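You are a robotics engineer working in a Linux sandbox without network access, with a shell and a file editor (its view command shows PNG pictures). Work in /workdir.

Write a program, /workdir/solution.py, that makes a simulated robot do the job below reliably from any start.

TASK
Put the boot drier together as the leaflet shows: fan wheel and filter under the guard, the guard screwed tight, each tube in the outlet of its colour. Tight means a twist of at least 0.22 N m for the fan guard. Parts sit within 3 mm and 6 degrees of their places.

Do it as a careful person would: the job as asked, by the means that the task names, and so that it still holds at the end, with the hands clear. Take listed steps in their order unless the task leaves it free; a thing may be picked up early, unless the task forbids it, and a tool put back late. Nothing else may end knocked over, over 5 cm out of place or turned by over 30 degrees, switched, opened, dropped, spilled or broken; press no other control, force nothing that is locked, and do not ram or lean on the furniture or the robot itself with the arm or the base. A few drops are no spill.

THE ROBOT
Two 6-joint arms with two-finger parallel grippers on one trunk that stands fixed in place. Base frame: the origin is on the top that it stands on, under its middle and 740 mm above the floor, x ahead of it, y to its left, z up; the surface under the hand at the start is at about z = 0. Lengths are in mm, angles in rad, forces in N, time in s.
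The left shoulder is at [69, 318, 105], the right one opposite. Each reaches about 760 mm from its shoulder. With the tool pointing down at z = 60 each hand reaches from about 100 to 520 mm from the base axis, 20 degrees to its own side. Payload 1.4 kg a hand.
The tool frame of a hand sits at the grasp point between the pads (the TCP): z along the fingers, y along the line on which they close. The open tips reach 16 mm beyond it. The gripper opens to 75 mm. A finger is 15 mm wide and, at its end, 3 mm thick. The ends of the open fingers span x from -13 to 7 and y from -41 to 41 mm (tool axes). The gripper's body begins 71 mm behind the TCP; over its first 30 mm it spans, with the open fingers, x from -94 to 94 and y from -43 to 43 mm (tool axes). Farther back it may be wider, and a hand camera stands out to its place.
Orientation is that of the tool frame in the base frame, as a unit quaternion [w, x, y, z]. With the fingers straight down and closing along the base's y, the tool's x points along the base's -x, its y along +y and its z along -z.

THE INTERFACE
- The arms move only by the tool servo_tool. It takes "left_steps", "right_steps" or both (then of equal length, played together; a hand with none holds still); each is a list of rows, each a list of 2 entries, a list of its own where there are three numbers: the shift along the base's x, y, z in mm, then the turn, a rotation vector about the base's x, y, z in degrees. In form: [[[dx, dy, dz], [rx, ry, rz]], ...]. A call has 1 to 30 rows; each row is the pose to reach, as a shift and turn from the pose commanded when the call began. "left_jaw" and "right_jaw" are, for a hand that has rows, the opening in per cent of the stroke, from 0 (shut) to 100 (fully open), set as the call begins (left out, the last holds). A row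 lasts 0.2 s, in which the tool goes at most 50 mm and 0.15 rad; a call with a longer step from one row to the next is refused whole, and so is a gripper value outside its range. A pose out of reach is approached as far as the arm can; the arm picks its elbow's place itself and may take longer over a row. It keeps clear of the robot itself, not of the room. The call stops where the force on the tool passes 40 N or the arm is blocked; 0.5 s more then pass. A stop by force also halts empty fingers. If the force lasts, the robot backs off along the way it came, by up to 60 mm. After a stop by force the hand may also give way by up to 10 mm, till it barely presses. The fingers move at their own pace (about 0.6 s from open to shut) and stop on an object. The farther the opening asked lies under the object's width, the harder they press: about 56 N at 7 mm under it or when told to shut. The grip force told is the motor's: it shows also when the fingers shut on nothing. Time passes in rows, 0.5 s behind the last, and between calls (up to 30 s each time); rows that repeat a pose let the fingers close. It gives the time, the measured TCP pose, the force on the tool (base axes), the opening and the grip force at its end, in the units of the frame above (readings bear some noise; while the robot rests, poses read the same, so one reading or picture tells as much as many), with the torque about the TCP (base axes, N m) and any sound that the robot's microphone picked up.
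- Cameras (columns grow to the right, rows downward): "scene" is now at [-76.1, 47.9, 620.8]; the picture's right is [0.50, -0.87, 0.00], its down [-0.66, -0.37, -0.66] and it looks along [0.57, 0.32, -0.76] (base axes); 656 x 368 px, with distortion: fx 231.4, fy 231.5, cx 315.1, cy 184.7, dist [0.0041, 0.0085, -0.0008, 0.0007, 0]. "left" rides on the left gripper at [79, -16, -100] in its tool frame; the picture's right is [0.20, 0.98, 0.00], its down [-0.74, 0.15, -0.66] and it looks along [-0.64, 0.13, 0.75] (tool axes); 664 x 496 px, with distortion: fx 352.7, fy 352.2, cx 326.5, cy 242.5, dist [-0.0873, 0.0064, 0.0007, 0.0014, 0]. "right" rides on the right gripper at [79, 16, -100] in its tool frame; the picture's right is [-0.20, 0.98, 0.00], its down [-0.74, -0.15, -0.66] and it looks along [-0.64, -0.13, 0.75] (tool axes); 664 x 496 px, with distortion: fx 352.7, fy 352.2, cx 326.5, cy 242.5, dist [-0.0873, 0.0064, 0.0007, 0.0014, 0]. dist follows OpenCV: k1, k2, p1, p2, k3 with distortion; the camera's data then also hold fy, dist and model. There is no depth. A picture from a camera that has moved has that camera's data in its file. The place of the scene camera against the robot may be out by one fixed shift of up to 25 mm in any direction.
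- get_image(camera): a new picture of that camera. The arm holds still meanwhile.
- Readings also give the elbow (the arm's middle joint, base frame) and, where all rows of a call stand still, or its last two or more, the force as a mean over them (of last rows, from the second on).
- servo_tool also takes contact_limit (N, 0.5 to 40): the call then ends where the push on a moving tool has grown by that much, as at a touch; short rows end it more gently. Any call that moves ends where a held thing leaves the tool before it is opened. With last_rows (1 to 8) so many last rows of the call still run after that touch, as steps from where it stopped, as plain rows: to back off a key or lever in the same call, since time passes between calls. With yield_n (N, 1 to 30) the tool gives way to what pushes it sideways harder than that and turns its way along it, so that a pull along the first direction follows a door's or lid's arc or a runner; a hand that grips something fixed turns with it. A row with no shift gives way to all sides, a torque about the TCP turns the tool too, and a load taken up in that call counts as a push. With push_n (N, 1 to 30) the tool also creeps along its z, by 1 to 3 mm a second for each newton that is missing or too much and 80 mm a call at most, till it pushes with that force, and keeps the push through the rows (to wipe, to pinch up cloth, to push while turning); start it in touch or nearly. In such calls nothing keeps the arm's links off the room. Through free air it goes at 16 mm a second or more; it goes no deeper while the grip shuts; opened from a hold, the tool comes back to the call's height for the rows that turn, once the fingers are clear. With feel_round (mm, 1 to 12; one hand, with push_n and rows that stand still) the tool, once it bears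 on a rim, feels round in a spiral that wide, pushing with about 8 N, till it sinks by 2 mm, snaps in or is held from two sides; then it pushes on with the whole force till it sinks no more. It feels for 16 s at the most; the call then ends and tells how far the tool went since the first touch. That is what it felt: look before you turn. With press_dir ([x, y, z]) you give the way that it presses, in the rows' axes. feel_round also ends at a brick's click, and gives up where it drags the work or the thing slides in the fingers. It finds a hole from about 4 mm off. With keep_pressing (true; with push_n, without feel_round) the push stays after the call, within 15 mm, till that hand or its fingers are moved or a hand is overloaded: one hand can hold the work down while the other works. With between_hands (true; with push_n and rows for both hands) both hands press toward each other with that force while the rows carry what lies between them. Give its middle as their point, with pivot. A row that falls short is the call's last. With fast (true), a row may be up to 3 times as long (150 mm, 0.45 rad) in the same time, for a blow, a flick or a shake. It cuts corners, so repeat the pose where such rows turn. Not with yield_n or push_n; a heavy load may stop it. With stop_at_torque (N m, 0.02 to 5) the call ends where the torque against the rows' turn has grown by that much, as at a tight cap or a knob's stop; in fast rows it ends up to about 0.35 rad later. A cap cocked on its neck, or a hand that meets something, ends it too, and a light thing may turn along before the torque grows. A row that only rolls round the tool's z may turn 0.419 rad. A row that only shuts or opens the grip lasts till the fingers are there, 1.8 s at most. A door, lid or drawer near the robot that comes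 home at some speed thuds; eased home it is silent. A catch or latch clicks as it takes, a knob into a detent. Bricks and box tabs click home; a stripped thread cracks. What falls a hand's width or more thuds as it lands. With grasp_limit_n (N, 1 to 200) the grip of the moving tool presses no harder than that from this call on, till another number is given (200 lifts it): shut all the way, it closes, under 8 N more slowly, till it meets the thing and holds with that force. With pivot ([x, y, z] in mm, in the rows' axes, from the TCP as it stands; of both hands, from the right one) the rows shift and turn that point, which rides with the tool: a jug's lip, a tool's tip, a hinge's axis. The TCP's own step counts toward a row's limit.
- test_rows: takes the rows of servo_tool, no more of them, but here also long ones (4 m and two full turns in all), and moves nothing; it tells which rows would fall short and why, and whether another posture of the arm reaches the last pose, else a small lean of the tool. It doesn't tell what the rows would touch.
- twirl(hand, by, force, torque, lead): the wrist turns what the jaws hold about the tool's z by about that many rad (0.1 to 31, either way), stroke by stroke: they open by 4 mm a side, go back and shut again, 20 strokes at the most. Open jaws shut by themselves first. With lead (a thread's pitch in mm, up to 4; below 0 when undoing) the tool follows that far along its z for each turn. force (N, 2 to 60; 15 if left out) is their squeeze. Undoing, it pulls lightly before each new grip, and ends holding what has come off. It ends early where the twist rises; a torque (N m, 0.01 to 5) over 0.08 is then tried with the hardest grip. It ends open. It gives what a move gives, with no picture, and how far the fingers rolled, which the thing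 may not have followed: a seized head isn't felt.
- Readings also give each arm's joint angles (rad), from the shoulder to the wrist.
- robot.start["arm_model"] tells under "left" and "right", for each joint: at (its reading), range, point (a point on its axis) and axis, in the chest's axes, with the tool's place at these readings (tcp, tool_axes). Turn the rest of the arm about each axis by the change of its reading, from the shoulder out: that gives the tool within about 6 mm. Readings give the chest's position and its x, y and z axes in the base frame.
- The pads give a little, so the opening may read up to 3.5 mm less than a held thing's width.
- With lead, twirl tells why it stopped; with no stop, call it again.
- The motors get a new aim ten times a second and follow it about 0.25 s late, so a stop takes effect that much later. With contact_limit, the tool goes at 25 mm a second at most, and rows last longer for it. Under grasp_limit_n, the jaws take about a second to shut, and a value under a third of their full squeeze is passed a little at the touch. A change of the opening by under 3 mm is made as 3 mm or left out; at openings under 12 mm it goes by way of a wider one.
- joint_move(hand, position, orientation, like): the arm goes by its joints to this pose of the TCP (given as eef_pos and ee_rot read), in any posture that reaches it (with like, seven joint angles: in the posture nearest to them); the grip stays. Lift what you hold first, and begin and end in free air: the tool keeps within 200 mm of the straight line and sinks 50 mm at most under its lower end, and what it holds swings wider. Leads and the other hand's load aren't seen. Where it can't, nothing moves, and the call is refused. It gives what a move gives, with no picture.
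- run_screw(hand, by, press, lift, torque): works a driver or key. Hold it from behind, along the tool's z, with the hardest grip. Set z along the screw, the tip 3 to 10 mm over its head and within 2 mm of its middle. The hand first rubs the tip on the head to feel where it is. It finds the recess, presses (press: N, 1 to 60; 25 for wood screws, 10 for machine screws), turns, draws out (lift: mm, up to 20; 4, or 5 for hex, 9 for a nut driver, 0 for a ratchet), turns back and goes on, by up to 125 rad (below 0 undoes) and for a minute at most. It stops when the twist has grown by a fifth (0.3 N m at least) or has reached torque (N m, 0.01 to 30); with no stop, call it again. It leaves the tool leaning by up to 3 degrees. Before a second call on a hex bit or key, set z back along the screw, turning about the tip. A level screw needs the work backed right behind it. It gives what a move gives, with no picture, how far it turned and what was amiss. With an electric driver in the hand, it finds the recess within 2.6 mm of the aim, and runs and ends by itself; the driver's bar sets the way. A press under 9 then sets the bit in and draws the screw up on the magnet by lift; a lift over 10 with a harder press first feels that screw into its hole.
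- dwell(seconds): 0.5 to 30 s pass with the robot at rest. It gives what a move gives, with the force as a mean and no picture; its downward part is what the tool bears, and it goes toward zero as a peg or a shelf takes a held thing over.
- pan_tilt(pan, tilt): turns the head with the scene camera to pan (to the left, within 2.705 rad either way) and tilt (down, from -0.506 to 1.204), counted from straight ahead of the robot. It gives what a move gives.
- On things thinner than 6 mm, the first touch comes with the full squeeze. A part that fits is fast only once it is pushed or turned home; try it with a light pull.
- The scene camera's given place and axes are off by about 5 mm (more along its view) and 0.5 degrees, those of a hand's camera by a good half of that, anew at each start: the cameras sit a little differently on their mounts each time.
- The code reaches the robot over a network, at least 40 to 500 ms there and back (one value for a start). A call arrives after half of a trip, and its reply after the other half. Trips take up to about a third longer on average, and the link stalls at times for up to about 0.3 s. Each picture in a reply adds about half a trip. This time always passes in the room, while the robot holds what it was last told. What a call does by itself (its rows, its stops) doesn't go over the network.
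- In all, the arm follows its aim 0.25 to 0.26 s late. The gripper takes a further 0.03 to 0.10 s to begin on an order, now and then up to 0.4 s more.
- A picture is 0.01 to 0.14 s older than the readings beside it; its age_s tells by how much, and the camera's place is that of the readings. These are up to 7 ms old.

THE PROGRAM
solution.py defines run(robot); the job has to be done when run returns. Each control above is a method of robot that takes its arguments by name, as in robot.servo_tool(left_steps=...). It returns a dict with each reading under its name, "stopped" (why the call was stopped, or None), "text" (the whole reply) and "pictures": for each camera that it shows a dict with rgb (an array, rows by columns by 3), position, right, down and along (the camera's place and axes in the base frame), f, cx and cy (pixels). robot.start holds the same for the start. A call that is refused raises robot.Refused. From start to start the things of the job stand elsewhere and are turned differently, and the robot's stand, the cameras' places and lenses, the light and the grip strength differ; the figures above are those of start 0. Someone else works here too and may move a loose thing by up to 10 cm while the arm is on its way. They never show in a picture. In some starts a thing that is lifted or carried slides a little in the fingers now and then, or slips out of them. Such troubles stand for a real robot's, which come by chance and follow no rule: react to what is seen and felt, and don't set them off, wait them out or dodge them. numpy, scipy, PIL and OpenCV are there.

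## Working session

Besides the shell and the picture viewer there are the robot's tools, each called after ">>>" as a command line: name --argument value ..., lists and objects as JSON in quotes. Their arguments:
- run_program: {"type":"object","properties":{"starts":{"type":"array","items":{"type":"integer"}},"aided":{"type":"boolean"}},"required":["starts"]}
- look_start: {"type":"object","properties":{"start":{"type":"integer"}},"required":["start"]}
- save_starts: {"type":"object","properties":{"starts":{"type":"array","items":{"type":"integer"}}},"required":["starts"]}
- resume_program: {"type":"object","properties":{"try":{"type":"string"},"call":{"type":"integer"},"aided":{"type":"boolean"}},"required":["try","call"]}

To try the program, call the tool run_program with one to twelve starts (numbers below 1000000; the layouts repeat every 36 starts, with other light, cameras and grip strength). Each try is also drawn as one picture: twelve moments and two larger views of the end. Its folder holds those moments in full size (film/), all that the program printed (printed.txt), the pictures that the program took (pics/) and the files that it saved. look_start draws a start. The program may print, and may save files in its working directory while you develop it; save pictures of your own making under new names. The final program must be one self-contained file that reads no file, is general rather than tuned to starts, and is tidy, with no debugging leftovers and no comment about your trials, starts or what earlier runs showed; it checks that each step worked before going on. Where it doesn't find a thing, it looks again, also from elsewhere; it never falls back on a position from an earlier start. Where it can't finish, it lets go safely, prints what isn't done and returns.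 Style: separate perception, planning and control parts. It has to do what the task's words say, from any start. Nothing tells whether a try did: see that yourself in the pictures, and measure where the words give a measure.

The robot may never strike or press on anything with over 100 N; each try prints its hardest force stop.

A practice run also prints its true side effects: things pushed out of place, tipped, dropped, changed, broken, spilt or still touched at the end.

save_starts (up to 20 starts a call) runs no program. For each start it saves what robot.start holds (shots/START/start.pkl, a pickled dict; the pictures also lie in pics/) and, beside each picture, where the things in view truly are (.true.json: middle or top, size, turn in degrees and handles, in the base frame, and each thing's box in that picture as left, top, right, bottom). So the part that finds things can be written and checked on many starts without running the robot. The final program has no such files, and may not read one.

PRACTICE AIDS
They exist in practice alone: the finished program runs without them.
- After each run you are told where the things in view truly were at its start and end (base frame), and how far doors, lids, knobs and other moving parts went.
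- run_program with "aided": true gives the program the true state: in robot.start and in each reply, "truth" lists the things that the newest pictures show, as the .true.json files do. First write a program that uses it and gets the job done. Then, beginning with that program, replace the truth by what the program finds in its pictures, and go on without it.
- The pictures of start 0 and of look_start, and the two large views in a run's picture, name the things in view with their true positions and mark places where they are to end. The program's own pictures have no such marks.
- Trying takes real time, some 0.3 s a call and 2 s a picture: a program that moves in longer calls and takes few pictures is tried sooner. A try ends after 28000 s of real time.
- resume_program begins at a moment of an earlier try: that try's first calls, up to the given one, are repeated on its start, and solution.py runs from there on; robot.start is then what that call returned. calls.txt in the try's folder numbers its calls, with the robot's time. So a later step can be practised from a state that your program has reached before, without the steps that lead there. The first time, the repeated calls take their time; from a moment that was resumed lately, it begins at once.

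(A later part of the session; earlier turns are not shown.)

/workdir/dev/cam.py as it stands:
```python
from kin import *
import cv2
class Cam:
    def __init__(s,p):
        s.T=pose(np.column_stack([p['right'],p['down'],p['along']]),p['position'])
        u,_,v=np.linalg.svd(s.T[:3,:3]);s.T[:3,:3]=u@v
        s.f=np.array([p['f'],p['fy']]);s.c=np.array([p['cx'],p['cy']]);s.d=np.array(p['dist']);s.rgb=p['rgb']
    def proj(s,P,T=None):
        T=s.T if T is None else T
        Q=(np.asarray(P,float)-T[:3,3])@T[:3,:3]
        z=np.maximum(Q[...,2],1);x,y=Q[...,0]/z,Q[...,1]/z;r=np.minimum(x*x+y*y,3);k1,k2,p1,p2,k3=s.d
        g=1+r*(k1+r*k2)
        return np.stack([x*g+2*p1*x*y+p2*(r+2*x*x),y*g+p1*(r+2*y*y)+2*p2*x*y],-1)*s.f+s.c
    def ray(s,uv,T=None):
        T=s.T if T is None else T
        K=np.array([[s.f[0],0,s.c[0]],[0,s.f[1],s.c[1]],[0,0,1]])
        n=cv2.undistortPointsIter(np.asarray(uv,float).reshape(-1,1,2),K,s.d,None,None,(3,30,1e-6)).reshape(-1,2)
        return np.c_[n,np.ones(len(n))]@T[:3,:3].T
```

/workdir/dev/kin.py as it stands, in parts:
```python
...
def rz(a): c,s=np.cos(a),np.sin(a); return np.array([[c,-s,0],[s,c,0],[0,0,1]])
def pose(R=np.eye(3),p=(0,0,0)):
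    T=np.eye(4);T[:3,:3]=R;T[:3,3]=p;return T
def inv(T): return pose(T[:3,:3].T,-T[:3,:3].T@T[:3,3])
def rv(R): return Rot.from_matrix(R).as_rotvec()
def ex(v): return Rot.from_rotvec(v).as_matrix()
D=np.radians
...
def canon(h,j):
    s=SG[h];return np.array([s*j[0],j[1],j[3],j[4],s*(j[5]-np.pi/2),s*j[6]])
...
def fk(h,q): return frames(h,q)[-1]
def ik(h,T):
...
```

View /workdir/pics/a.png

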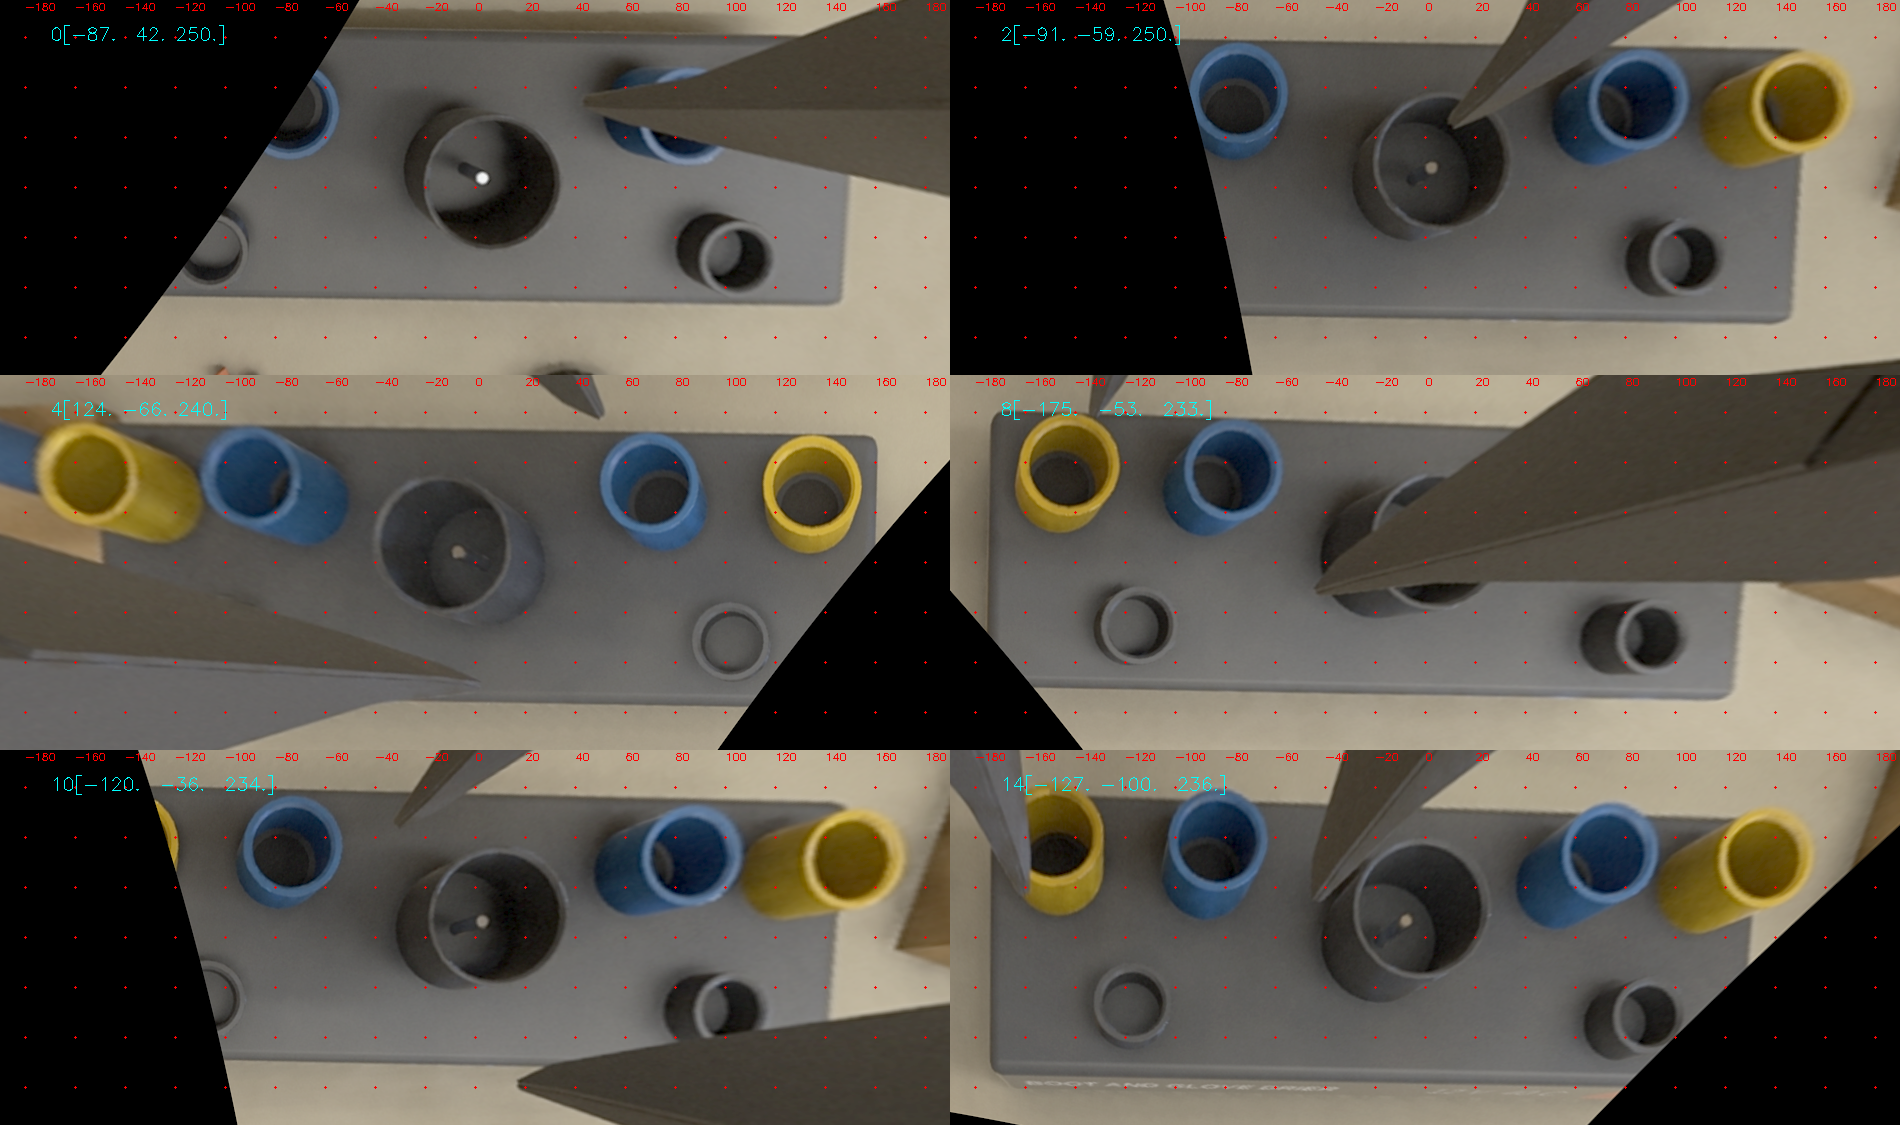

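```bash
cd /workdir/dev; cat > ba.py <<'E'
from cam import *
from scipy.optimize import least_squares
from scipy.ndimage import map_coordinates
CAMT={}
def grip_hulls(w):
    H=[]
    for s in (-1,1):
        y=w/2
        H.append(np.array([(x,s*yy,z) for x,yy,z in [(7,y,16),(-7,y,16),(7,y+3,16),(-7,y+3,16),(7,y,-75),(7,y+26,-75),(7,y+26,-58),(-94,y,-75),(-94,y+36,-75),(-94,y+36,-55),(-94,y,-55)]],float))
    H.append(np.array([(x,y,z) for x in (-96,7) for y in (-58,58) for z in (-100,-68)],float))
    return H
def grip_mask(c,Ttool,w,grow=8):
    m=np.zeros(c.rgb.shape[:2],np.uint8)
    for H in grip_hulls(w):
        cv2.fillConvexPoly(m,cv2.convexHull(c.proj(H@Ttool[:3,:3].T+Ttool[:3,3]).astype(np.int32)),1)
    return cv2.dilate(m,np.ones((2*grow+1,)*2,np.uint8))
names=dict(bx=80,yx=140,oy=25,wy=0,sx=105,sy=-32,top=40,oz=60,oro=18.5,ori=15.5,wz=70,wro=26,wri=24,sz=52,sro=15,sri=12.5,hx=170,hy=60,pz=58,pr=2.5)
N=list(names);G0=np.array([names[k] for k in N],float)
def rings(g):
    g=dict(zip(N,g));o=[]
    for s in (-1,1):
        o+=[(s*g['bx'],g['oy'],g['oro'],g['ori'],g['oz']),(s*g['yx'],g['oy'],g['oro'],g['ori'],g['oz']),(s*g['sx'],g['sy'],g['sro'],g['sri'],g['sz'])]
    return o+[(0,g['wy'],g['wro'],g['wri'],g['wz'])],g
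def samples(gv,c):
    R,g=rings(gv);P=[];Tn=[]
    th=np.linspace(0,2*np.pi,48,endpoint=False);cs=np.c_[np.cos(th),np.sin(th),0*th];tn=np.c_[-np.sin(th),np.cos(th),0*th]
    for x,y,ro,ri,z in R:
        for r,zz in ((ro,z),(ri,z),(ro,g['top'])):
            P.append(cs*r+[x,y,zz]);Tn.append(tn)
        d=c[:2]-[x,y];a=np.arctan2(d[1],d[0]);b=np.arccos(min(1,ro/np.linalg.norm(d)))
        for s in (-1,1):
            zz=np.linspace(g['top']+2,z-2,6)
            P.append(np.c_[0*zz+x+ro*np.cos(a+s*b),0*zz+y+ro*np.sin(a+s*b),zz]);Tn.append(np.tile([0,0,1.],(6,1)))
    P.append(cs[::4]*g['pr']+[0,g['wy'],g['pz']]);Tn.append(tn[::4])
    rr=4
    for ax,h,l in ((0,g['hx'],50),(1,g['hy'],160)):
        for s in (-1,1):
            t=np.arange(-l,l+1,5.);p=np.zeros((len(t),3));p[:,1-ax]=t
            v=np.array([s*c[ax]-(h-rr),c[2]-(g['top']-rr)]);v/=np.linalg.norm(v)
            p[:,ax]=s*(h-rr+rr*v[1]);p[:,2]=g['top']-rr-rr*v[0]
            if s*c[ax]>names['hy' if ax else 'hx']-5: p[:,2]=-1000
            P.append(p);Tn.append(np.tile(np.eye(3)[1-ax],(len(t),1)))
    return np.vstack(P),np.vstack(Tn)
def visible(gv,P,c):
    R,g=rings(gv);d=c-P;d/=np.linalg.norm(d,axis=1)[:,None]
    Q=P[:,None]+d[:,None]*np.arange(1,80,1.)[None,:,None];v=P[:,2]>0
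    for x,y,ro,ri,z in R:
        r=np.hypot(Q[...,0]-x,Q[...,1]-y);v&=~((r<ro-.03)&(r>ri+.03)&(Q[...,2]<z)).any(1)
    return v
def feat(rgb):
    return cv2.GaussianBlur(np.log(rgb.astype(np.float32)+25),(0,0),0.8)
def search(F,uv,n,w):
    s=np.arange(-w-1,w+1.01,.5);t=np.c_[-n[:,1],n[:,0]]
    pr=0
    for k in (-1.2,0,1.2):
        X=(uv[:,None]+n[:,None]*s[None,:,None]+k*t[:,None]).astype(np.float32)
        pr=pr+cv2.remap(F,X[...,0],X[...,1],cv2.INTER_LINEAR,borderMode=cv2.BORDER_REPLICATE)/3
    g=np.linalg.norm(pr[:,2:]-pr[:,:-2],axis=2);s=s[1:-1]
    pk=(g[:,1:-1]>=g[:,2:])&(g[:,1:-1]>=g[:,:-2])
    sc=np.where(pk,np.sqrt(g[:,1:-1])*np.exp(-.5*(s[1:-1]/w)**2),0);i=sc.argmax(1)+1;k=np.arange(len(uv))
    a,b,c=g[k,i-1],g[k,i],g[k,i+1]
    return s[i]+.25*(a-c)/np.minimum(a-2*b+c,-1e-9),np.where(sc.max(1)>0,b,0)
def upd(T,x,o): return pose(p=o+x[:3])@pose(ex(x[3:]/100))@pose(p=-o)@T
def match(v,gv,w):
    c=v['c'];T=v['T'];P,Tn=samples(gv,T[:3,3]);uv=c.proj(P,T)
    k=visible(gv,P,T[:3,3])&(uv>6).all(1)&(uv<[657,489]).all(1)
    k[k]=v['m'][uv[k,1].astype(int),uv[k,0].astype(int)]==0
    idx=np.where(k)[0];t=c.proj(P[k]+.1*Tn[k],T)-uv[k];t/=np.linalg.norm(t,axis=1)[:,None];n=np.c_[-t[:,1],t[:,0]]
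    d,g=search(v['F'],uv[k],n,w);good=g>2.5
    return idx[good],(uv[k]+n*d[:,None])[good],n[good]
def res(v,gv,T,m):
    P,_=samples(gv,v['T'][:3,3]);return ((v['c'].proj(P[m[0]],T)-m[1])*m[2]).sum(1)
def localize(v,gv):
    c=v['c'];T0=v['T'];f=c.rgb.astype(float)+8
    cls={0:(f[...,2]>1.5*f[...,0]),1:(f[...,1]>2.2*f[...,2])&(f[...,1]>.66*f[...,0])}
    R,g=rings(gv);A=[];U=[]
    for i in (0,1,3,4):
        m=cv2.morphologyEx(cls[i%3].astype(np.uint8),cv2.MORPH_OPEN,np.ones((2,2)))
        cs=[cv2.convexHull(x) for x in cv2.findContours(m,cv2.RETR_EXTERNAL,1)[0]]
        cs=[np.array([M['m10'],M['m01']])/M['m00'] for M in map(cv2.moments,cs) if M['m00']>400]
        P=np.array([*R[i][:2],51]);u=c.proj(P,T0)
        if cs:
            b=min(cs,key=lambda x:np.linalg.norm(x-u))
            if np.linalg.norm(b-u)<50 and (b>30).all() and (b<[634,466]).all() and not v['m'][int(b[1]),int(b[0])]: A.append(P);U.append(b)
    o=v['tcp']
    if A:
        x=least_squares(lambda x:np.r_[(c.proj(A,upd(T0,x,o))-U).ravel()/3,x/6],np.zeros(6),loss='soft_l1').x;v['T']=upd(T0,x,o)
    for w in (14,12,10,8,6,4,3,2,2):
        m=match(v,gv,w);T=v['T'];P=samples(gv,T[:3,3])[0][m[0]]
        r=least_squares(lambda x:np.r_[((c.proj(P,upd(T,x,o))-m[1])*m[2]).sum(1),x/5],np.zeros(6),loss='cauchy',f_scale=w/5)
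        v['T']=upd(T,r.x,o)
    return len(m[0]),np.median(np.abs(r.fun))
def load(run,B,n):
    L=pickle.load(open(f'../runs/{run}/log.pkl','rb'));V=[]
    for w,h,last,r in [l for l in L if l[0]=='pic' and l[1] in l[3]['pictures']][:n]:
        c=Cam(r['pictures'][h]);q=canon(h,last[h+'_joint angles']);Tt=fk(h,q)
        V.append(dict(c=c,q=q,h=h,T=inv(B)@c.T,m=grip_mask(c,Tt,last[h+'_width']),F=cv2.GaussianBlur(c.rgb.astype(np.float32),(0,0),.6),tcp=(inv(B)@Tt)[:3,3],Tt=Tt))
    return V
def draw(v,gv,sc=2):
    im=cv2.resize((255*(v['c'].rgb/255.)**.7).astype(np.uint8),None,fx=sc,fy=sc,interpolation=cv2.INTER_CUBIC)
    m=match(v,gv,2);P=samples(gv,v['T'][:3,3])[0][m[0]]
    for u in v['c'].proj(P,v['T']): cv2.circle(im,tuple(np.round(((u+.5)*sc-.5)*8).astype(int).tolist()),6,(255,0,0),-1,cv2.LINE_AA,3)
    cv2.drawContours(im,cv2.findContours(cv2.resize(v['m'],None,fx=sc,fy=sc),0,1)[0],-1,(0,255,0))
    return im
if __name__=='__main__':
    B=pose(rz(D(-45)),(403,-134,0));V=load('005_start4',B,26);gv=G0.copy()
    for v in V: print(localize(v,gv),end=' ')
    free=[i for i,k in enumerate(N) if k not in('top','yx')]
    for it,w in enumerate((5,4,3,2,2,1.5)):
        M=[match(v,gv,w) for v in V];nf=len(free);H=np.zeros((nf+6*len(V),)*2);b=np.zeros(len(H));rs=[]
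        for j,(v,m) in enumerate(zip(V,M)):
            r=res(v,gv,v['T'],m);J=[(res(v,gv+.01*np.eye(len(gv))[i],v['T'],m)-r)/.01 for i in free]+[(res(v,gv,upd(v['T'],.01*e,v['tcp']),m)-r)/.01 for e in np.eye(6)]
            J=np.array(J).T;W=1/(1+(r/(w/4))**2);ix=np.r_[:nf,nf+6*j:nf+6*j+6]
            H[np.ix_(ix,ix)]+=J.T@(J*W[:,None]);b[ix]+=J.T@(W*r);rs.append(r)
        x=-np.linalg.solve(H+1e-3*np.eye(len(H)),b);gv[free]+=x[:nf]
        for j,v in enumerate(V): v['T']=upd(v['T'],x[nf+6*j:nf+6*j+6],v['tcp'])
        print('\n',np.median(np.abs(np.concatenate(rs))),dict(zip(N,gv.round(2).tolist())))
        if it==2:
            for v in V: localize(v,gv)
    print([round(float(np.median(np.abs(r))),2) for r in rs])
    pickle.dump([(v['q'],v['c'].T,B@v['T']) for v in V],open('loc4.pkl','wb'))
    cv2.imwrite('../pics/a.png',np.hstack([draw(V[2],gv,1.5),draw(V[3],gv,1.5)])[::-1,::-1,::-1])
E
time python3 ba.py
```

```text
(404, np.float64(0.4700397555023711)) (403, np.float64(0.6420768898391171)) (511, np.float64(0.6127191070790603)) (638, np.float64(0.6972837578967354)) (691, np.float64(0.6796110452917679)) (663, np.float64(0.7350861630157086)) (480, np.float64(0.7038477295425003)) (789, np.float64(0.691146762938035)) (415, np.float64(0.49315559039108636)) (745, np.float64(0.6416141295678038)) (603, np.float64(0.6339915853464955)) (721, np.float64(0.6946699329629824)) (658, np.float64(0.729007500931356)) (512, np.float64(0.6423221544305924)) (678, np.float64(0.6997719308148129)) (402, np.float64(0.6073341446325293)) (413, np.float64(0.5230045407585109)) (503, np.float64(0.7253342226754821)) (517, np.float64(0.6603014048012813)) (514, np.float64(0.6686459511306971)) (280, np.float64(0.7121876071100519)) (403, np.float64(0.7440547256133995)) (576, np.float64(0.5521295779918043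)) (727, np.float64(0.73216831821079)) (329, np.float64(0.5790289465769961)) (525, np.float64(0.7225806795759293)) 
 1.2444077357649874 {'bx': 79.67, 'yx': 140.0, 'oy': 25.2, 'wy': -0.25, 'sx': 105.38, 'sy': -32.16, 'top': 40.0, 'oz': 59.92, 'oro': 18.41, 'ori': 15.52, 'wz': 69.31, 'wro': 25.84, 'wri': 24.01, 'sz': 51.63, 'sro': 14.77, 'sri': 12.68, 'hx': 169.49, 'hy': 59.72, 'pz': 57.56, 'pr': 2.12}

 1.0423825345933342 {'bx': 79.44, 'yx': 140.0, 'oy': 25.35, 'wy': -0.4, 'sx': 105.61, 'sy': -32.27, 'top': 40.0, 'oz': 59.8, 'oro': 18.41, 'ori': 15.48, 'wz': 68.85, 'wro': 25.74, 'wri': 24.02, 'sz': 51.45, 'sro': 14.6, 'sri': 12.82, 'hx': 169.28, 'hy': 59.56, 'pz': 57.33, 'pr': 1.98}

 0.8703096657991628 {'bx': 79.28, 'yx': 140.0, 'oy': 25.49, 'wy': -0.43, 'sx': 105.74, 'sy': -32.32, 'top': 40.0, 'oz': 59.64, 'oro': 18.47, 'ori': 15.41, 'wz': 68.5, 'wro': 25.69, 'wri': 24.02, 'sz': 51.35, 'sro': 14.49, 'sri': 12.91, 'hx': 169.14, 'hy': 59.42, 'pz': 57.18, 'pr': 1.94}

 0.6298526301980106 {'bx': 79.14, 'yx': 140.0, 'oy': 25.56, 'wy': -0.51, 'sx': 105.76, 'sy': -32.39, 'top': 40.0, 'oz': 59.48, 'oro': 18.54, 'ori': 15.36, 'wz': 68.21, 'wro': 25.67, 'wri': 24.02, 'sz': 51.24, 'sro': 14.46, 'sri': 12.94, 'hx': 169.0, 'hy': 59.29, 'pz': 56.98, 'pr': 1.94}

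 0.6043652743101149 {'bx': 78.96, 'yx': 140.0, 'oy': 25.64, 'wy': -0.54, 'sx': 105.77, 'sy': -32.42, 'top': 40.0, 'oz': 59.35, 'oro': 18.61, 'ori': 15.33, 'wz': 67.94, 'wro': 25.66, 'wri': 24.02, 'sz': 51.14, 'sro': 14.43, 'sri': 12.97, 'hx': 168.89, 'hy': 59.21, 'pz': 56.84, 'pr': 1.95}

 0.5159220732748583 {'bx': 78.78, 'yx': 140.0, 'oy': 25.7, 'wy': -0.54, 'sx': 105.78, 'sy': -32.41, 'top': 40.0, 'oz': 59.27, 'oro': 18.66, 'ori': 15.31, 'wz': 67.73, 'wro': 25.66, 'wri': 24.02, 'sz': 51.07, 'sro': 14.42, 'sri': 13.0, 'hx': 168.82, 'hy': 59.15, 'pz': 56.72, 'pr': 1.95}
[0.47, 0.62, 0.39, 0.55, 0.5, 0.55, 0.47, 0.55, 0.5, 0.48, 0.56, 0.53, 0.5, 0.47, 0.57, 0.53, 0.47, 0.54, 0.62, 0.46, 0.48, 0.52, 0.49, 0.53, 0.51, 0.5]
real	0m15.506s
user	0m15.352s
sys	0m0.269s
```

View /workdir/pics/a.png

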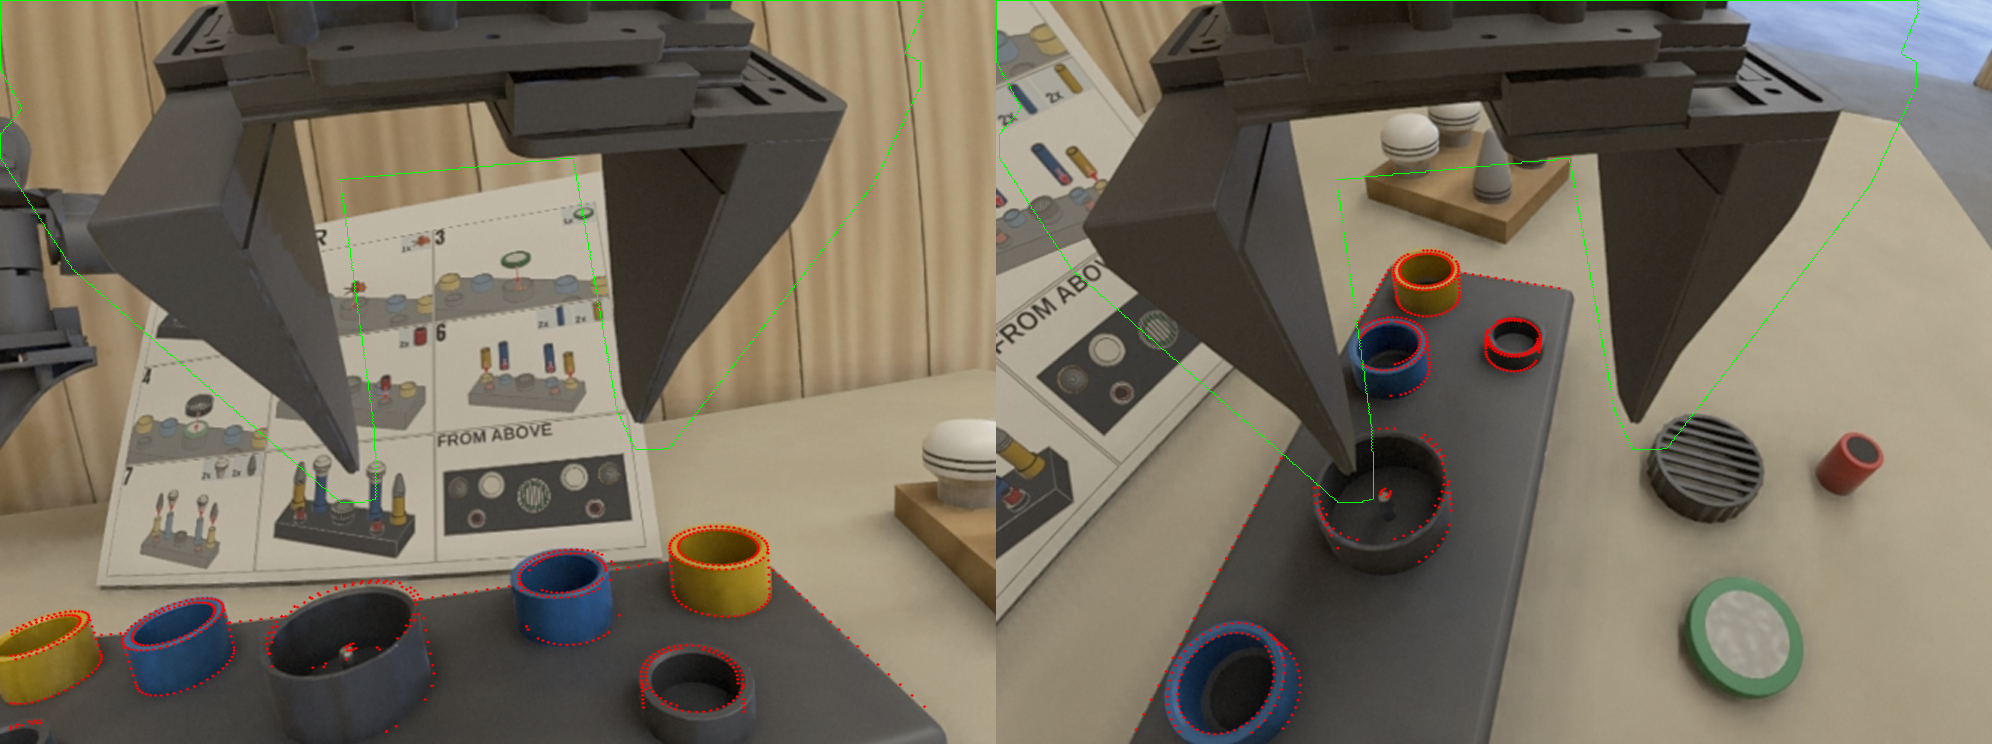

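```bash
cd /workdir/dev; sed -i "s/^names=.*/names=dict(bx=78,yx=142,oy=26,wy=-1,sx=106,sy=-33,top=44,oz=62,oro=19,ori=15.5,wz=70,wro=26,wri=24,sz=54,sro=15,sri=12.5,hx=170,hy=60,pz=60,pr=2.2)/; s/not in('top','yx')/not in('wz','hx')/; s/(5,4,3,2,2,1.5)/(7,7,6,6,6,5,5,5,4,4,4,3,3,3,3,2,2,2,2,1.5,1.5)/; s/if it==2/if it in (4,9)/" ba.py; python3 ba.py | grep -v '^$' | awk 'NR%4==2||NR>21'
```

```text
 0.9771148506552061 {'bx': 77.68, 'yx': 141.21, 'oy': 26.06, 'wy': -0.68, 'sx': 106.45, 'sy': -32.99, 'top': 44.13, 'oz': 63.41, 'oro': 18.86, 'ori': 15.4, 'wz': 70.0, 'wro': 25.58, 'wri': 24.33, 'sz': 54.91, 'sro': 14.38, 'sri': 12.81, 'hx': 170.0, 'hy': 59.81, 'pz': 60.68, 'pr': 2.02}
 0.5701222568750433 {'bx': 77.45, 'yx': 140.79, 'oy': 26.51, 'wy': -0.38, 'sx': 107.16, 'sy': -32.95, 'top': 44.4, 'oz': 64.05, 'oro': 18.86, 'ori': 15.29, 'wz': 70.0, 'wro': 24.89, 'wri': 24.46, 'sz': 55.42, 'sro': 13.81, 'sri': 13.13, 'hx': 170.0, 'hy': 59.57, 'pz': 61.23, 'pr': 2.06}
 0.4776159841567241 {'bx': 77.45, 'yx': 140.79, 'oy': 26.8, 'wy': -0.16, 'sx': 107.36, 'sy': -32.91, 'top': 44.48, 'oz': 63.96, 'oro': 18.94, 'ori': 15.24, 'wz': 70.0, 'wro': 24.61, 'wri': 24.36, 'sz': 55.35, 'sro': 13.74, 'sri': 13.28, 'hx': 170.0, 'hy': 59.59, 'pz': 61.24, 'pr': 2.08}
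 0.43451915681361863 {'bx': 77.48, 'yx': 140.85, 'oy': 26.87, 'wy': -0.06, 'sx': 107.46, 'sy': -33.07, 'top': 44.61, 'oz': 64.01, 'oro': 18.98, 'ori': 15.23, 'wz': 70.0, 'wro': 24.51, 'wri': 24.35, 'sz': 55.43, 'sro': 13.75, 'sri': 13.41, 'hx': 170.0, 'hy': 59.52, 'pz': 61.25, 'pr': 2.09}
 0.3979223445057819 {'bx': 77.56, 'yx': 140.96, 'oy': 26.92, 'wy': 0.01, 'sx': 107.53, 'sy': -33.28, 'top': 44.8, 'oz': 64.13, 'oro': 19.01, 'ori': 15.25, 'wz': 70.0, 'wro': 24.45, 'wri': 24.36, 'sz': 55.57, 'sro': 13.83, 'sri': 13.59, 'hx': 170.0, 'hy': 59.52, 'pz': 61.29, 'pr': 2.1}
 0.3624776005744995 {'bx': 77.63, 'yx': 141.06, 'oy': 26.89, 'wy': -0.0, 'sx': 107.59, 'sy': -33.55, 'top': 45.0, 'oz': 64.28, 'oro': 19.02, 'ori': 15.27, 'wz': 70.0, 'wro': 24.41, 'wri': 24.39, 'sz': 55.75, 'sro': 13.93, 'sri': 13.77, 'hx': 170.0, 'hy': 59.5, 'pz': 61.35, 'pr': 2.13}
[0.34, 0.46, 0.29, 0.36, 0.35, 0.37, 0.26, 0.36, 0.31, 0.32, 0.34, 0.38, 0.33, 0.37, 0.37, 0.36, 0.43, 0.47, 0.38, 0.38, 0.34, 0.4, 0.36, 0.38, 0.32, 0.4]
```

```bash
cd /workdir/src; cat > 10_geometry.py <<'E'
"""Assembles the boot drier: fan wheel, filter, guard, charcoal pots, tubes and nozzles.

Parts of this file: geometry, models, perception, planning, control, and the job itself.
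Lengths are in mm and angles in rad; poses are 4 x 4 matrices.
"""
import itertools

import cv2
import numpy as np
from scipy.optimize import least_squares
from scipy.spatial.transform import Rotation

# ======================================================================================
# Geometry and arm kinematics
# ======================================================================================

DEG = np.pi / 180
UP = np.array([0.0, 0.0, 1.0])
HANDS = ("left", "right")
MIRROR = {"left": -1, "right": 1}
JOINT_LOW = np.array([-2.5, -1.53589, 0.03491, -1.53589, -1.53589, -2.05949])
JOINT_HIGH = np.array([2.5, 2.05949, 3.05433, 1.53589, 1.53589, 2.05949])
WRIST_TO_TCP = np.array([44.0, 0.0, 166.3])


def rot_x(a):
    c, s = np.cos(a), np.sin(a)
    return np.array([[1, 0, 0], [0, c, -s], [0, s, c]])


def rot_y(a):
    c, s = np.cos(a), np.sin(a)
    return np.array([[c, 0, s], [0, 1, 0], [-s, 0, c]])


def rot_z(a):
    c, s = np.cos(a), np.sin(a)
    return np.array([[c, -s, 0], [s, c, 0], [0, 0, 1]])


def rot_of(vector):
    return cv2.Rodrigues(np.array(vector, float))[0]


def rotvec(rot):
    return Rotation.from_matrix(rot).as_rotvec()


def pose(rot=None, at=(0, 0, 0)):
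    out = np.eye(4)
    out[:3, 3] = at
    if rot is not None:
        out[:3, :3] = rot
    return out


def inverse(frame):
    return pose(frame[:3, :3].T, -frame[:3, :3].T @ frame[:3, 3])


def apply(frame, points):
    return np.asarray(points, float) @ frame[:3, :3].T + frame[:3, 3]


def local(frame, points):
    return (np.asarray(points, float) - frame[:3, 3]) @ frame[:3, :3]


def shifted(frame, by):
    return pose(frame[:3, :3], frame[:3, 3] + by)


def unit(v):
    return v / np.maximum(np.linalg.norm(v, axis=-1, keepdims=True), 1e-9)


def length(v):
    return float(np.linalg.norm(v))


def turn_between(a, b):
    """The least rotation that takes direction a to direction b."""
    axis = np.cross(a, b)
    return rot_of(unit(axis) * np.arctan2(length(axis), a @ b))


def lean(frame):
    """The angle between a frame's z axis and the vertical."""
    return float(np.arccos(np.clip(frame[2, 2], -1, 1)))


def tool_rotation(heading, tilt):
    """Fingers closing level, pointing down and tipped by tilt toward the heading."""
    return rot_z(heading) @ rot_y(np.pi - tilt)


def arm_foot(hand):
    return np.array([60.0, -300.0 * MIRROR[hand], 105.0])


def bearing(hand, point):
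    way = point[:2] - arm_foot(hand)[:2]
    return float(np.arctan2(way[1], way[0]))


def link_frames(hand, q):
    """The frames of the six links and of the tool."""
    frames = [pose(rot_z(q[0]), arm_foot(hand))]
    for rot, at in ((rot_y(q[1]), (20, 0, 0)), (rot_y(q[2]), (0, 0, 264)),
                    (rot_y(q[3]), (-60, 0, 245)), (rot_x(q[4]), (0, 0, 74)),
                    (rot_z(q[5]), (0, 0, 0)), (None, WRIST_TO_TCP)):
        frames.append(frames[-1] @ pose(rot, at))
    return frames


def forward(hand, q):
    return link_frames(hand, q)[-1]


def solve_joints(hand, tool):
    """The joint angles for a tool pose regardless of their limits, or None if it is too far."""
    wrist = apply(tool, -WRIST_TO_TCP) - arm_foot(hand)
    swing = np.arctan2(wrist[1], wrist[0])
    m = rot_z(-swing) @ tool[:3, :3]
    pitch = (np.arctan2(m[0, 2], m[2, 2]) + 1.2) % (2 * np.pi) - 1.2
    out = np.hypot(wrist[0], wrist[1]) - 20 - 74 * np.sin(pitch)
    up = wrist[2] - 74 * np.cos(pitch)
    upper, fore = 264.0, np.hypot(60, 245)
    cosine = (out * out + up * up - upper * upper - fore * fore) / (2 * upper * fore)
    if abs(cosine) > 1:
        return None
    bend = np.arccos(cosine)
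    shoulder = np.arctan2(out, up) - np.arctan2(fore * np.sin(bend), upper + fore * cosine)
    elbow = bend + np.arctan2(60, 245)
    return np.array([swing, shoulder, elbow, pitch - shoulder - elbow,
                     np.arcsin(np.clip(-m[1, 2], -1, 1)), np.arctan2(m[1, 0], m[1, 1])])


E
cd ../dev; python3 - <<'E'
import re
s=open('ba.py').read()
s=s.replace("""            P.append(cs*r+[x,y,zz]);Tn.append(tn)
""","""            p=cs*r+[x,y,zz];f=((c-p)*cs).sum(1)
            if zz==z and r==ro: p[f>0,2]=-1000
            if zz==z and r==ri: p[f<0,2]=-1000
            P.append(p);Tn.append(tn)
""")
s=re.sub(r"names=dict.*","names=dict(bx=78,yx=142,oy=27,wy=0,sx=108,sy=-34,top=45,oz=64,oro=19,ori=15.5,wz=70,wro=25.5,wri=23.5,sz=56,sro=15,sri=12.5,hx=170,hy=60,pz=61.5,pr=2.2)",s)
s=s.replace("(7,7,6,6,6,5,5,5,4,4,4,3,3,3,3,2,2,2,2,1.5,1.5)","(5,5,4,4,4,3,3,3,3,3,3,2,2,2,2,2,2,2,2,1.5,1.5)")
open('ba.py','w').write(s)
E
python3 ba.py | grep -v '^$' | awk 'NR%8==2||NR>21'
cat > em.py <<'E'
from kin import *
from scipy.optimize import least_squares
np.set_printoptions(suppress=True,linewidth=170,precision=2)
V=pickle.load(open('loc4.pkl','rb'));h='right'
X=np.mean([inv(fk(h,q))@Tc for q,Tc,_ in V],0);u,_,v=np.linalg.svd(X[:3,:3]);X[:3,:3]=u@v;print(X.round(4))
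V=[(ik(h,Tc@inv(X)),Tc@inv(X),Tt@inv(X)) for q,Tc,Tt in V]
for q,A,B in V: print(q,(B-A)[:3,3],np.degrees(rv(B[:3,:3]@A[:3,:3].T)),(inv(A)@B)[:3,3],np.degrees(rv((inv(A)@B)[:3,:3])))
def tq(q):
    F=frames(h,q);m=[0,1.47,.98,.47,.4,.75];c=[(0,0,0),(0,0,130),(-54,0,120),(0,0,55),(0,0,10),(0,0,80)];ax=[2,1,1,1,0,2]
    P=[(F[i]@[*c[i],1])[:3] for i in range(6)]
    return np.array([sum(np.cross(P[k]-F[j][:3,3],[0,0,-9.81e-3*m[k]])@F[j][:3,ax[j]] for k in range(j,6)) for j in range(6)])
TQ=[tq(v[0]) for v in V]
def f(x,use):
    x=x*use;r=[]
    for (q,A,B),t in zip(V,TQ):
        T=pose(ex(D(x[21:24])),x[18:21])@fk(h,q+D(x[:6]+x[6:12]*t))@pose(ex(D(x[15:18])),x[12:15])
        r.append(np.r_[(B-T)[:3,3],np.degrees(rv(B[:3,:3]@T[:3,:3].T))*3])
    return np.array(r)
for nm,use in (('off+tool',[1,0,1,0]),('off+grav+tool',[1,1,1,0]),('all',[1,1,1,1])):
    use=np.repeat(use,6)
    x=least_squares(lambda x:np.r_[f(x,use).ravel(),x*.1],np.zeros(24),loss='soft_l1').x
    print(nm,x.reshape(4,6),np.sqrt((f(x,use)**2).mean(0)))
print(f(x,use))
E
python3 em.py
```

```text
 0.5185431651771305 {'bx': 77.73, 'yx': 141.29, 'oy': 26.93, 'wy': 0.16, 'sx': 107.87, 'sy': -33.57, 'top': 45.4, 'oz': 64.76, 'oro': 19.04, 'ori': 15.55, 'wz': 70.0, 'wro': 25.54, 'wri': 23.93, 'sz': 55.71, 'sro': 14.87, 'sri': 12.24, 'hx': 170.0, 'hy': 59.72, 'pz': 61.75, 'pr': 2.11}
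 0.26463113725184895 {'bx': 77.61, 'yx': 141.06, 'oy': 27.06, 'wy': 0.77, 'sx': 108.12, 'sy': -33.11, 'top': 46.44, 'oz': 65.91, 'oro': 19.07, 'ori': 15.66, 'wz': 70.0, 'wro': 26.15, 'wri': 23.8, 'sz': 55.45, 'sro': 15.06, 'sri': 12.04, 'hx': 170.0, 'hy': 59.46, 'pz': 62.43, 'pr': 2.08}
 0.22928326576947278 {'bx': 77.64, 'yx': 141.13, 'oy': 27.12, 'wy': 0.93, 'sx': 108.33, 'sy': -32.83, 'top': 46.17, 'oz': 65.59, 'oro': 19.09, 'ori': 15.68, 'wz': 70.0, 'wro': 26.4, 'wri': 24.02, 'sz': 54.79, 'sro': 15.33, 'sri': 12.23, 'hx': 170.0, 'hy': 59.47, 'pz': 62.05, 'pr': 2.07}
 0.21084915846586366 {'bx': 77.66, 'yx': 141.16, 'oy': 27.1, 'wy': 0.92, 'sx': 108.48, 'sy': -32.72, 'top': 46.17, 'oz': 65.57, 'oro': 19.1, 'ori': 15.69, 'wz': 70.0, 'wro': 26.46, 'wri': 24.05, 'sz': 54.53, 'sro': 15.49, 'sri': 12.3, 'hx': 170.0, 'hy': 59.46, 'pz': 62.03, 'pr': 2.06}
[0.31, 0.26, 0.2, 0.24, 0.17, 0.21, 0.2, 0.16, 0.21, 0.2, 0.19, 0.23, 0.18, 0.16, 0.21, 0.2, 0.2, 0.23, 0.19, 0.26, 0.24, 0.22, 0.22, 0.25, 0.3, 0.23]
[[  -0.2    -0.74   -0.64   78.82]
 [   0.98   -0.15   -0.13   16.24]
 [   0.     -0.66    0.75 -100.39]
 [   0.      0.      0.      1.  ]]
[0.38 0.4  1.24 1.49 0.   1.53] [-0.51  2.55  0.42] [-2.57  2.39  0.92] [ 2.53  0.58 -0.43] [ 3.23 -1.37 -0.94]
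[0.33 0.09 1.73 0.73 0.18 0.27] [-5.32 -1.69 -4.8 ] [-2.08  2.06  0.97] [ 7.12 -1.68  0.88] [ 1.14  2.07 -1.98]
[0.35 0.38 1.27 1.49 0.   0.74] [-2.53 -0.72  3.55] [-2.13  2.06  0.85] [ 2.05 -1.62 -3.56] [ 2.75  1.11 -0.86]
[ 0.1   0.01  1.82  0.73 -0.52 -0.63] [-1.91 -4.35 -5.61] [-1.36  1.57  0.67] [ 7.19 -1.24  0.87] [-0.73  2.04 -0.21]
[ 0.4   0.47  1.19  1.49 -0.   -1.52] [ 6.53 -3.85  3.51] [-2.26  2.25  0.92] [ 5.88 -4.78 -3.53] [-2.9   1.34 -0.91]
[ 0.37 -0.1   1.84  0.81 -0.1  -0.16] [-3.77 -5.41 -4.98] [-2.39  1.61  0.9 ] [ 7.83 -2.54  0.68] [ 0.44  2.62 -1.43]
[ 0.71  0.23  1.41  1.5  -0.01 -1.48] [ 8.4  -4.32  2.12] [-3.16  1.79  0.96] [ 8.37 -4.35 -2.17] [-3.3   1.54 -0.94]
[ 0.68  0.16  1.43  1.24 -0.04 -0.12] [-1.44 -6.62 -2.42] [-3.23  1.06  1.1 ] [ 6.26 -3.51  0.5 ] [ 1.03  3.07 -1.5 ]
[ 0.69  0.49  1.18  1.46 -0.    0.57] [-1.   -4.14  0.99] [-3.08  1.75  1.12] [ 1.48 -3.99 -1.02] [ 2.85  2.11 -1.12]
[ 0.46  0.15  1.5   1.22 -0.08 -0.3 ] [-2.35 -5.57 -0.21] [-2.52  1.53  1.03] [ 5.42 -2.32 -1.36] [ 0.39  2.86 -1.2 ]
[ 0.46  0.43  1.27  1.44 -0.    0.8 ] [-3.18  0.08  2.73] [-2.55  2.19  1.17] [ 3.01 -0.99 -2.75] [ 3.14  1.21 -1.18]
[ 0.53 -0.17  1.99  0.75 -0.18 -0.27] [-1.3  -8.88 -6.17] [-2.76  1.07  0.59] [ 9.7  -4.85  0.93] [ 0.51  2.79 -1.05]
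[ 0.44  0.36  1.36  1.42 -0.    0.57] [-3.18 -1.18  3.29] [-2.18  1.83  1.12] [ 2.98 -1.58 -3.31] [ 2.4   1.53 -1.12]
[ 0.49 -0.02  1.66  0.95 -0.26 -0.4 ] [-0.15 -7.69 -5.48] [-2.75  1.3   0.61] [ 8.38 -4.28  0.89] [ 0.07  3.   -0.78]
[ 0.74  0.44  1.24  1.45 -0.   -0.03] [ 1.46 -7.13  1.38] [-2.89  1.08  0.84] [ 3.88 -6.15 -1.43] [ 1.33  2.78 -0.84]
[0.28 0.26 1.34 1.18 0.2  0.49] [-5.06  1.47 -0.34] [-2.15  2.67  1.07] [ 4.97  0.19 -1.77] [ 2.09  2.06 -2.07]
[0.16 0.44 1.24 1.45 0.   1.56] [-0.91  6.34  3.41] [-1.49  2.38  1.19] [ 6.38  0.16 -3.44] [ 2.58 -1.07 -1.2 ]
[ 0.55 -0.02  1.89  0.62 -0.11 -0.14] [-0.83 -8.93 -7.81] [-3.    1.26  0.62] [ 9.98 -6.12  2.13] [ 0.73  2.94 -1.36]
[ 0.36  0.48  1.2   1.46 -0.   -0.22] [-0.92 -3.59  4.6 ] [-1.71  1.72  1.07] [ 2.72 -2.49 -4.62] [ 0.5   2.37 -1.06]
[0.71 0.2  1.59 1.01 0.19 0.49] [-2.95 -7.24 -4.49] [-3.21  1.23  0.86] [ 5.66 -6.56  2.51] [ 2.37  1.82 -1.91]
[0.18 0.49 1.2  1.45 0.01 1.03] [-1.36  4.03  3.93] [-1.98  3.1   1.15] [ 3.88  1.63 -3.97] [ 3.62  0.55 -1.19]
[ 0.48 -0.11  1.93  0.74 -0.51 -0.64] [ 1.87 -8.76 -8.02] [-2.57  1.01  0.4 ] [11.2  -4.32  0.52] [-0.44  2.75 -0.13]
[ 0.61  0.35  1.4   1.38 -0.01  0.75] [-1.54 -3.67  1.46] [-2.78  1.61  0.88] [ 1.05 -3.83 -1.48] [ 2.97  1.24 -0.87]
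[ 0.56 -0.12  1.99  0.71 -0.13 -0.21] [-1.9  -7.8  -5.85] [-2.84  1.17  0.92] [ 9.   -4.06  1.17] [ 0.45  2.85 -1.4 ]
[ 0.22  0.38  1.27  1.49 -0.    1.09] [-2.69  4.54  4.2 ] [-1.89  2.55  1.18] [ 5.2   0.91 -4.2 ] [ 3.17  0.22 -1.18]
[0.48 0.22 1.56 1.2  0.02 0.12] [-3.24 -6.03  1.39] [-2.36  1.59  0.73] [ 4.87 -4.5  -2.2 ] [ 1.51  2.32 -0.98]
off+tool [[ 0.19  2.99 -2.22  1.99  1.11 -0.77]
 [ 0.    0.   -0.   -0.   -0.   -0.  ]
 [ 5.44 -0.61 -8.71  0.14 -0.08 -0.29]
 [ 0.    0.    0.    0.    0.    0.  ]] [1.04 2.01 2.72 0.82 0.71 0.91]
off+grav+tool [[  0.17   4.19  -4.24   1.77   1.14  -0.72]
 [ -0.    -0.16   0.45  -0.89  -1.44   0.  ]
 [  5.22  -0.47 -10.63   0.17   0.02  -0.35]
 [  0.     0.     0.     0.     0.     0.  ]] [1.12 2.02 1.53 0.85 0.91 0.92]
all [[-2.53  0.56  0.9   1.31 -0.1  -0.87]
 [ 0.    0.07  0.09  0.08  0.99  0.  ]
 [ 4.73 -0.89 -5.21  0.09 -0.29 -0.18]
 [ 1.33 -1.38 -2.03 -0.76 -1.36  2.52]] [0.65 0.65 0.37 0.6  0.65 0.41]
[[ 0.59 -1.32 -1.02 -0.65  0.53 -0.24]
 [ 0.51 -0.28  0.09  1.2  -0.05  0.26]
 [ 0.26 -1.53 -0.16  0.    0.07 -0.47]
 [ 0.06  0.26  0.07  0.41 -0.21  0.24]
 [ 0.96  0.2   0.74 -1.27 -0.08 -0.18]
 [-0.34 -0.44 -0.02  0.18  0.1   0.26]
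 [ 0.71  0.6   0.34 -1.14  0.41 -0.07]
 [-1.68  0.65 -0.09 -0.26 -0.26  0.45]
 [-0.26  0.75  0.17  0.25  1.    0.34]
 [-1.24  0.42 -0.12 -0.23 -0.2   0.25]
 [-0.6   0.89  0.25 -0.1   0.85  0.49]
 [-0.01 -0.33 -0.53  0.11 -0.33 -0.6 ]
 [-0.47  0.51 -0.17  0.59 -0.11  0.35]
 [-0.08 -0.64  0.36 -0.27  0.1  -0.44]
 [-0.24  0.34 -0.33  0.69 -0.68 -0.46]
 [-0.09 -0.24  0.61 -0.06  1.18  0.3 ]
 [-0.15 -0.03  0.5   0.11 -0.42  0.54]
 [ 1.18 -0.61  0.07  0.1   0.   -0.43]
 [-0.04  0.23 -0.07  0.54 -0.93  0.23]
 [ 0.21 -0.71 -0.34  0.91 -0.31 -0.3 ]
 [ 1.29 -0.16  0.09 -1.18  2.18  0.42]
 [-0.02  0.2  -0.14 -0.17 -0.23 -0.57]
 [ 0.4  -0.1  -0.28  0.54  0.18 -0.37]
 [-0.25  1.16 -0.15  0.22 -0.04  0.32]
 [-0.29  0.32  0.33 -0.46  0.84  0.52]
 [-0.37 -0.87 -0.29  0.43 -0.4  -0.78]]
```

```bash
cd /workdir/dev; cat > crop.py <<'E'
import sys,cv2,numpy as np
# crop.py out cols size file:cx,cy,half ...   (coordinates in the turned picture)
out,cols,S=sys.argv[1],int(sys.argv[2]),int(sys.argv[3]);ims=[]
for a in sys.argv[4:]:
    f,c=a.split(':');x,y,h=map(int,c.split(','));im=cv2.imread(f)
    if im.shape[0]>400: im=im[::-1,::-1].copy()
    im=cv2.resize(cv2.getRectSubPix(im,(2*h+1,2*h+1),(x,y)),(S,S),interpolation=cv2.INTER_CUBIC)
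    im=(255*(im/255.)**.7).astype(np.uint8);cv2.putText(im,f.split('/')[-1][:-4],(4,14),0,0.5,(0,255,0),1);ims.append(im)
while len(ims)%cols: ims.append(ims[0]*0)
cv2.imwrite(out,np.vstack([np.hstack(ims[i:i+cols]) for i in range(0,len(ims),cols)]))
E
P=../runs/005_start4/pics; Q=../runs/006_start21/pics; ls $Q/*left.png; L=($(ls $Q/*left.png)); python3 crop.py ../pics/a.png 4 440 $P/069_right.png:317,320,55 $P/071_right.png:311,288,55 $P/074_right.png:327,392,55 $P/086_right.png:335,390,70 $P/095_right.png:343,395,80 $P/117_right.png:280,410,85 ${L[1]}:245,280,50 ${L[2]}:330,265,50
```

```text
../runs/006_start21/pics/000_left.png
../runs/006_start21/pics/010_left.png
../runs/006_start21/pics/015_left.png
../runs/006_start21/pics/017_left.png
../runs/006_start21/pics/019_left.png
../runs/006_start21/pics/022_left.png
../runs/006_start21/pics/024_left.png
```

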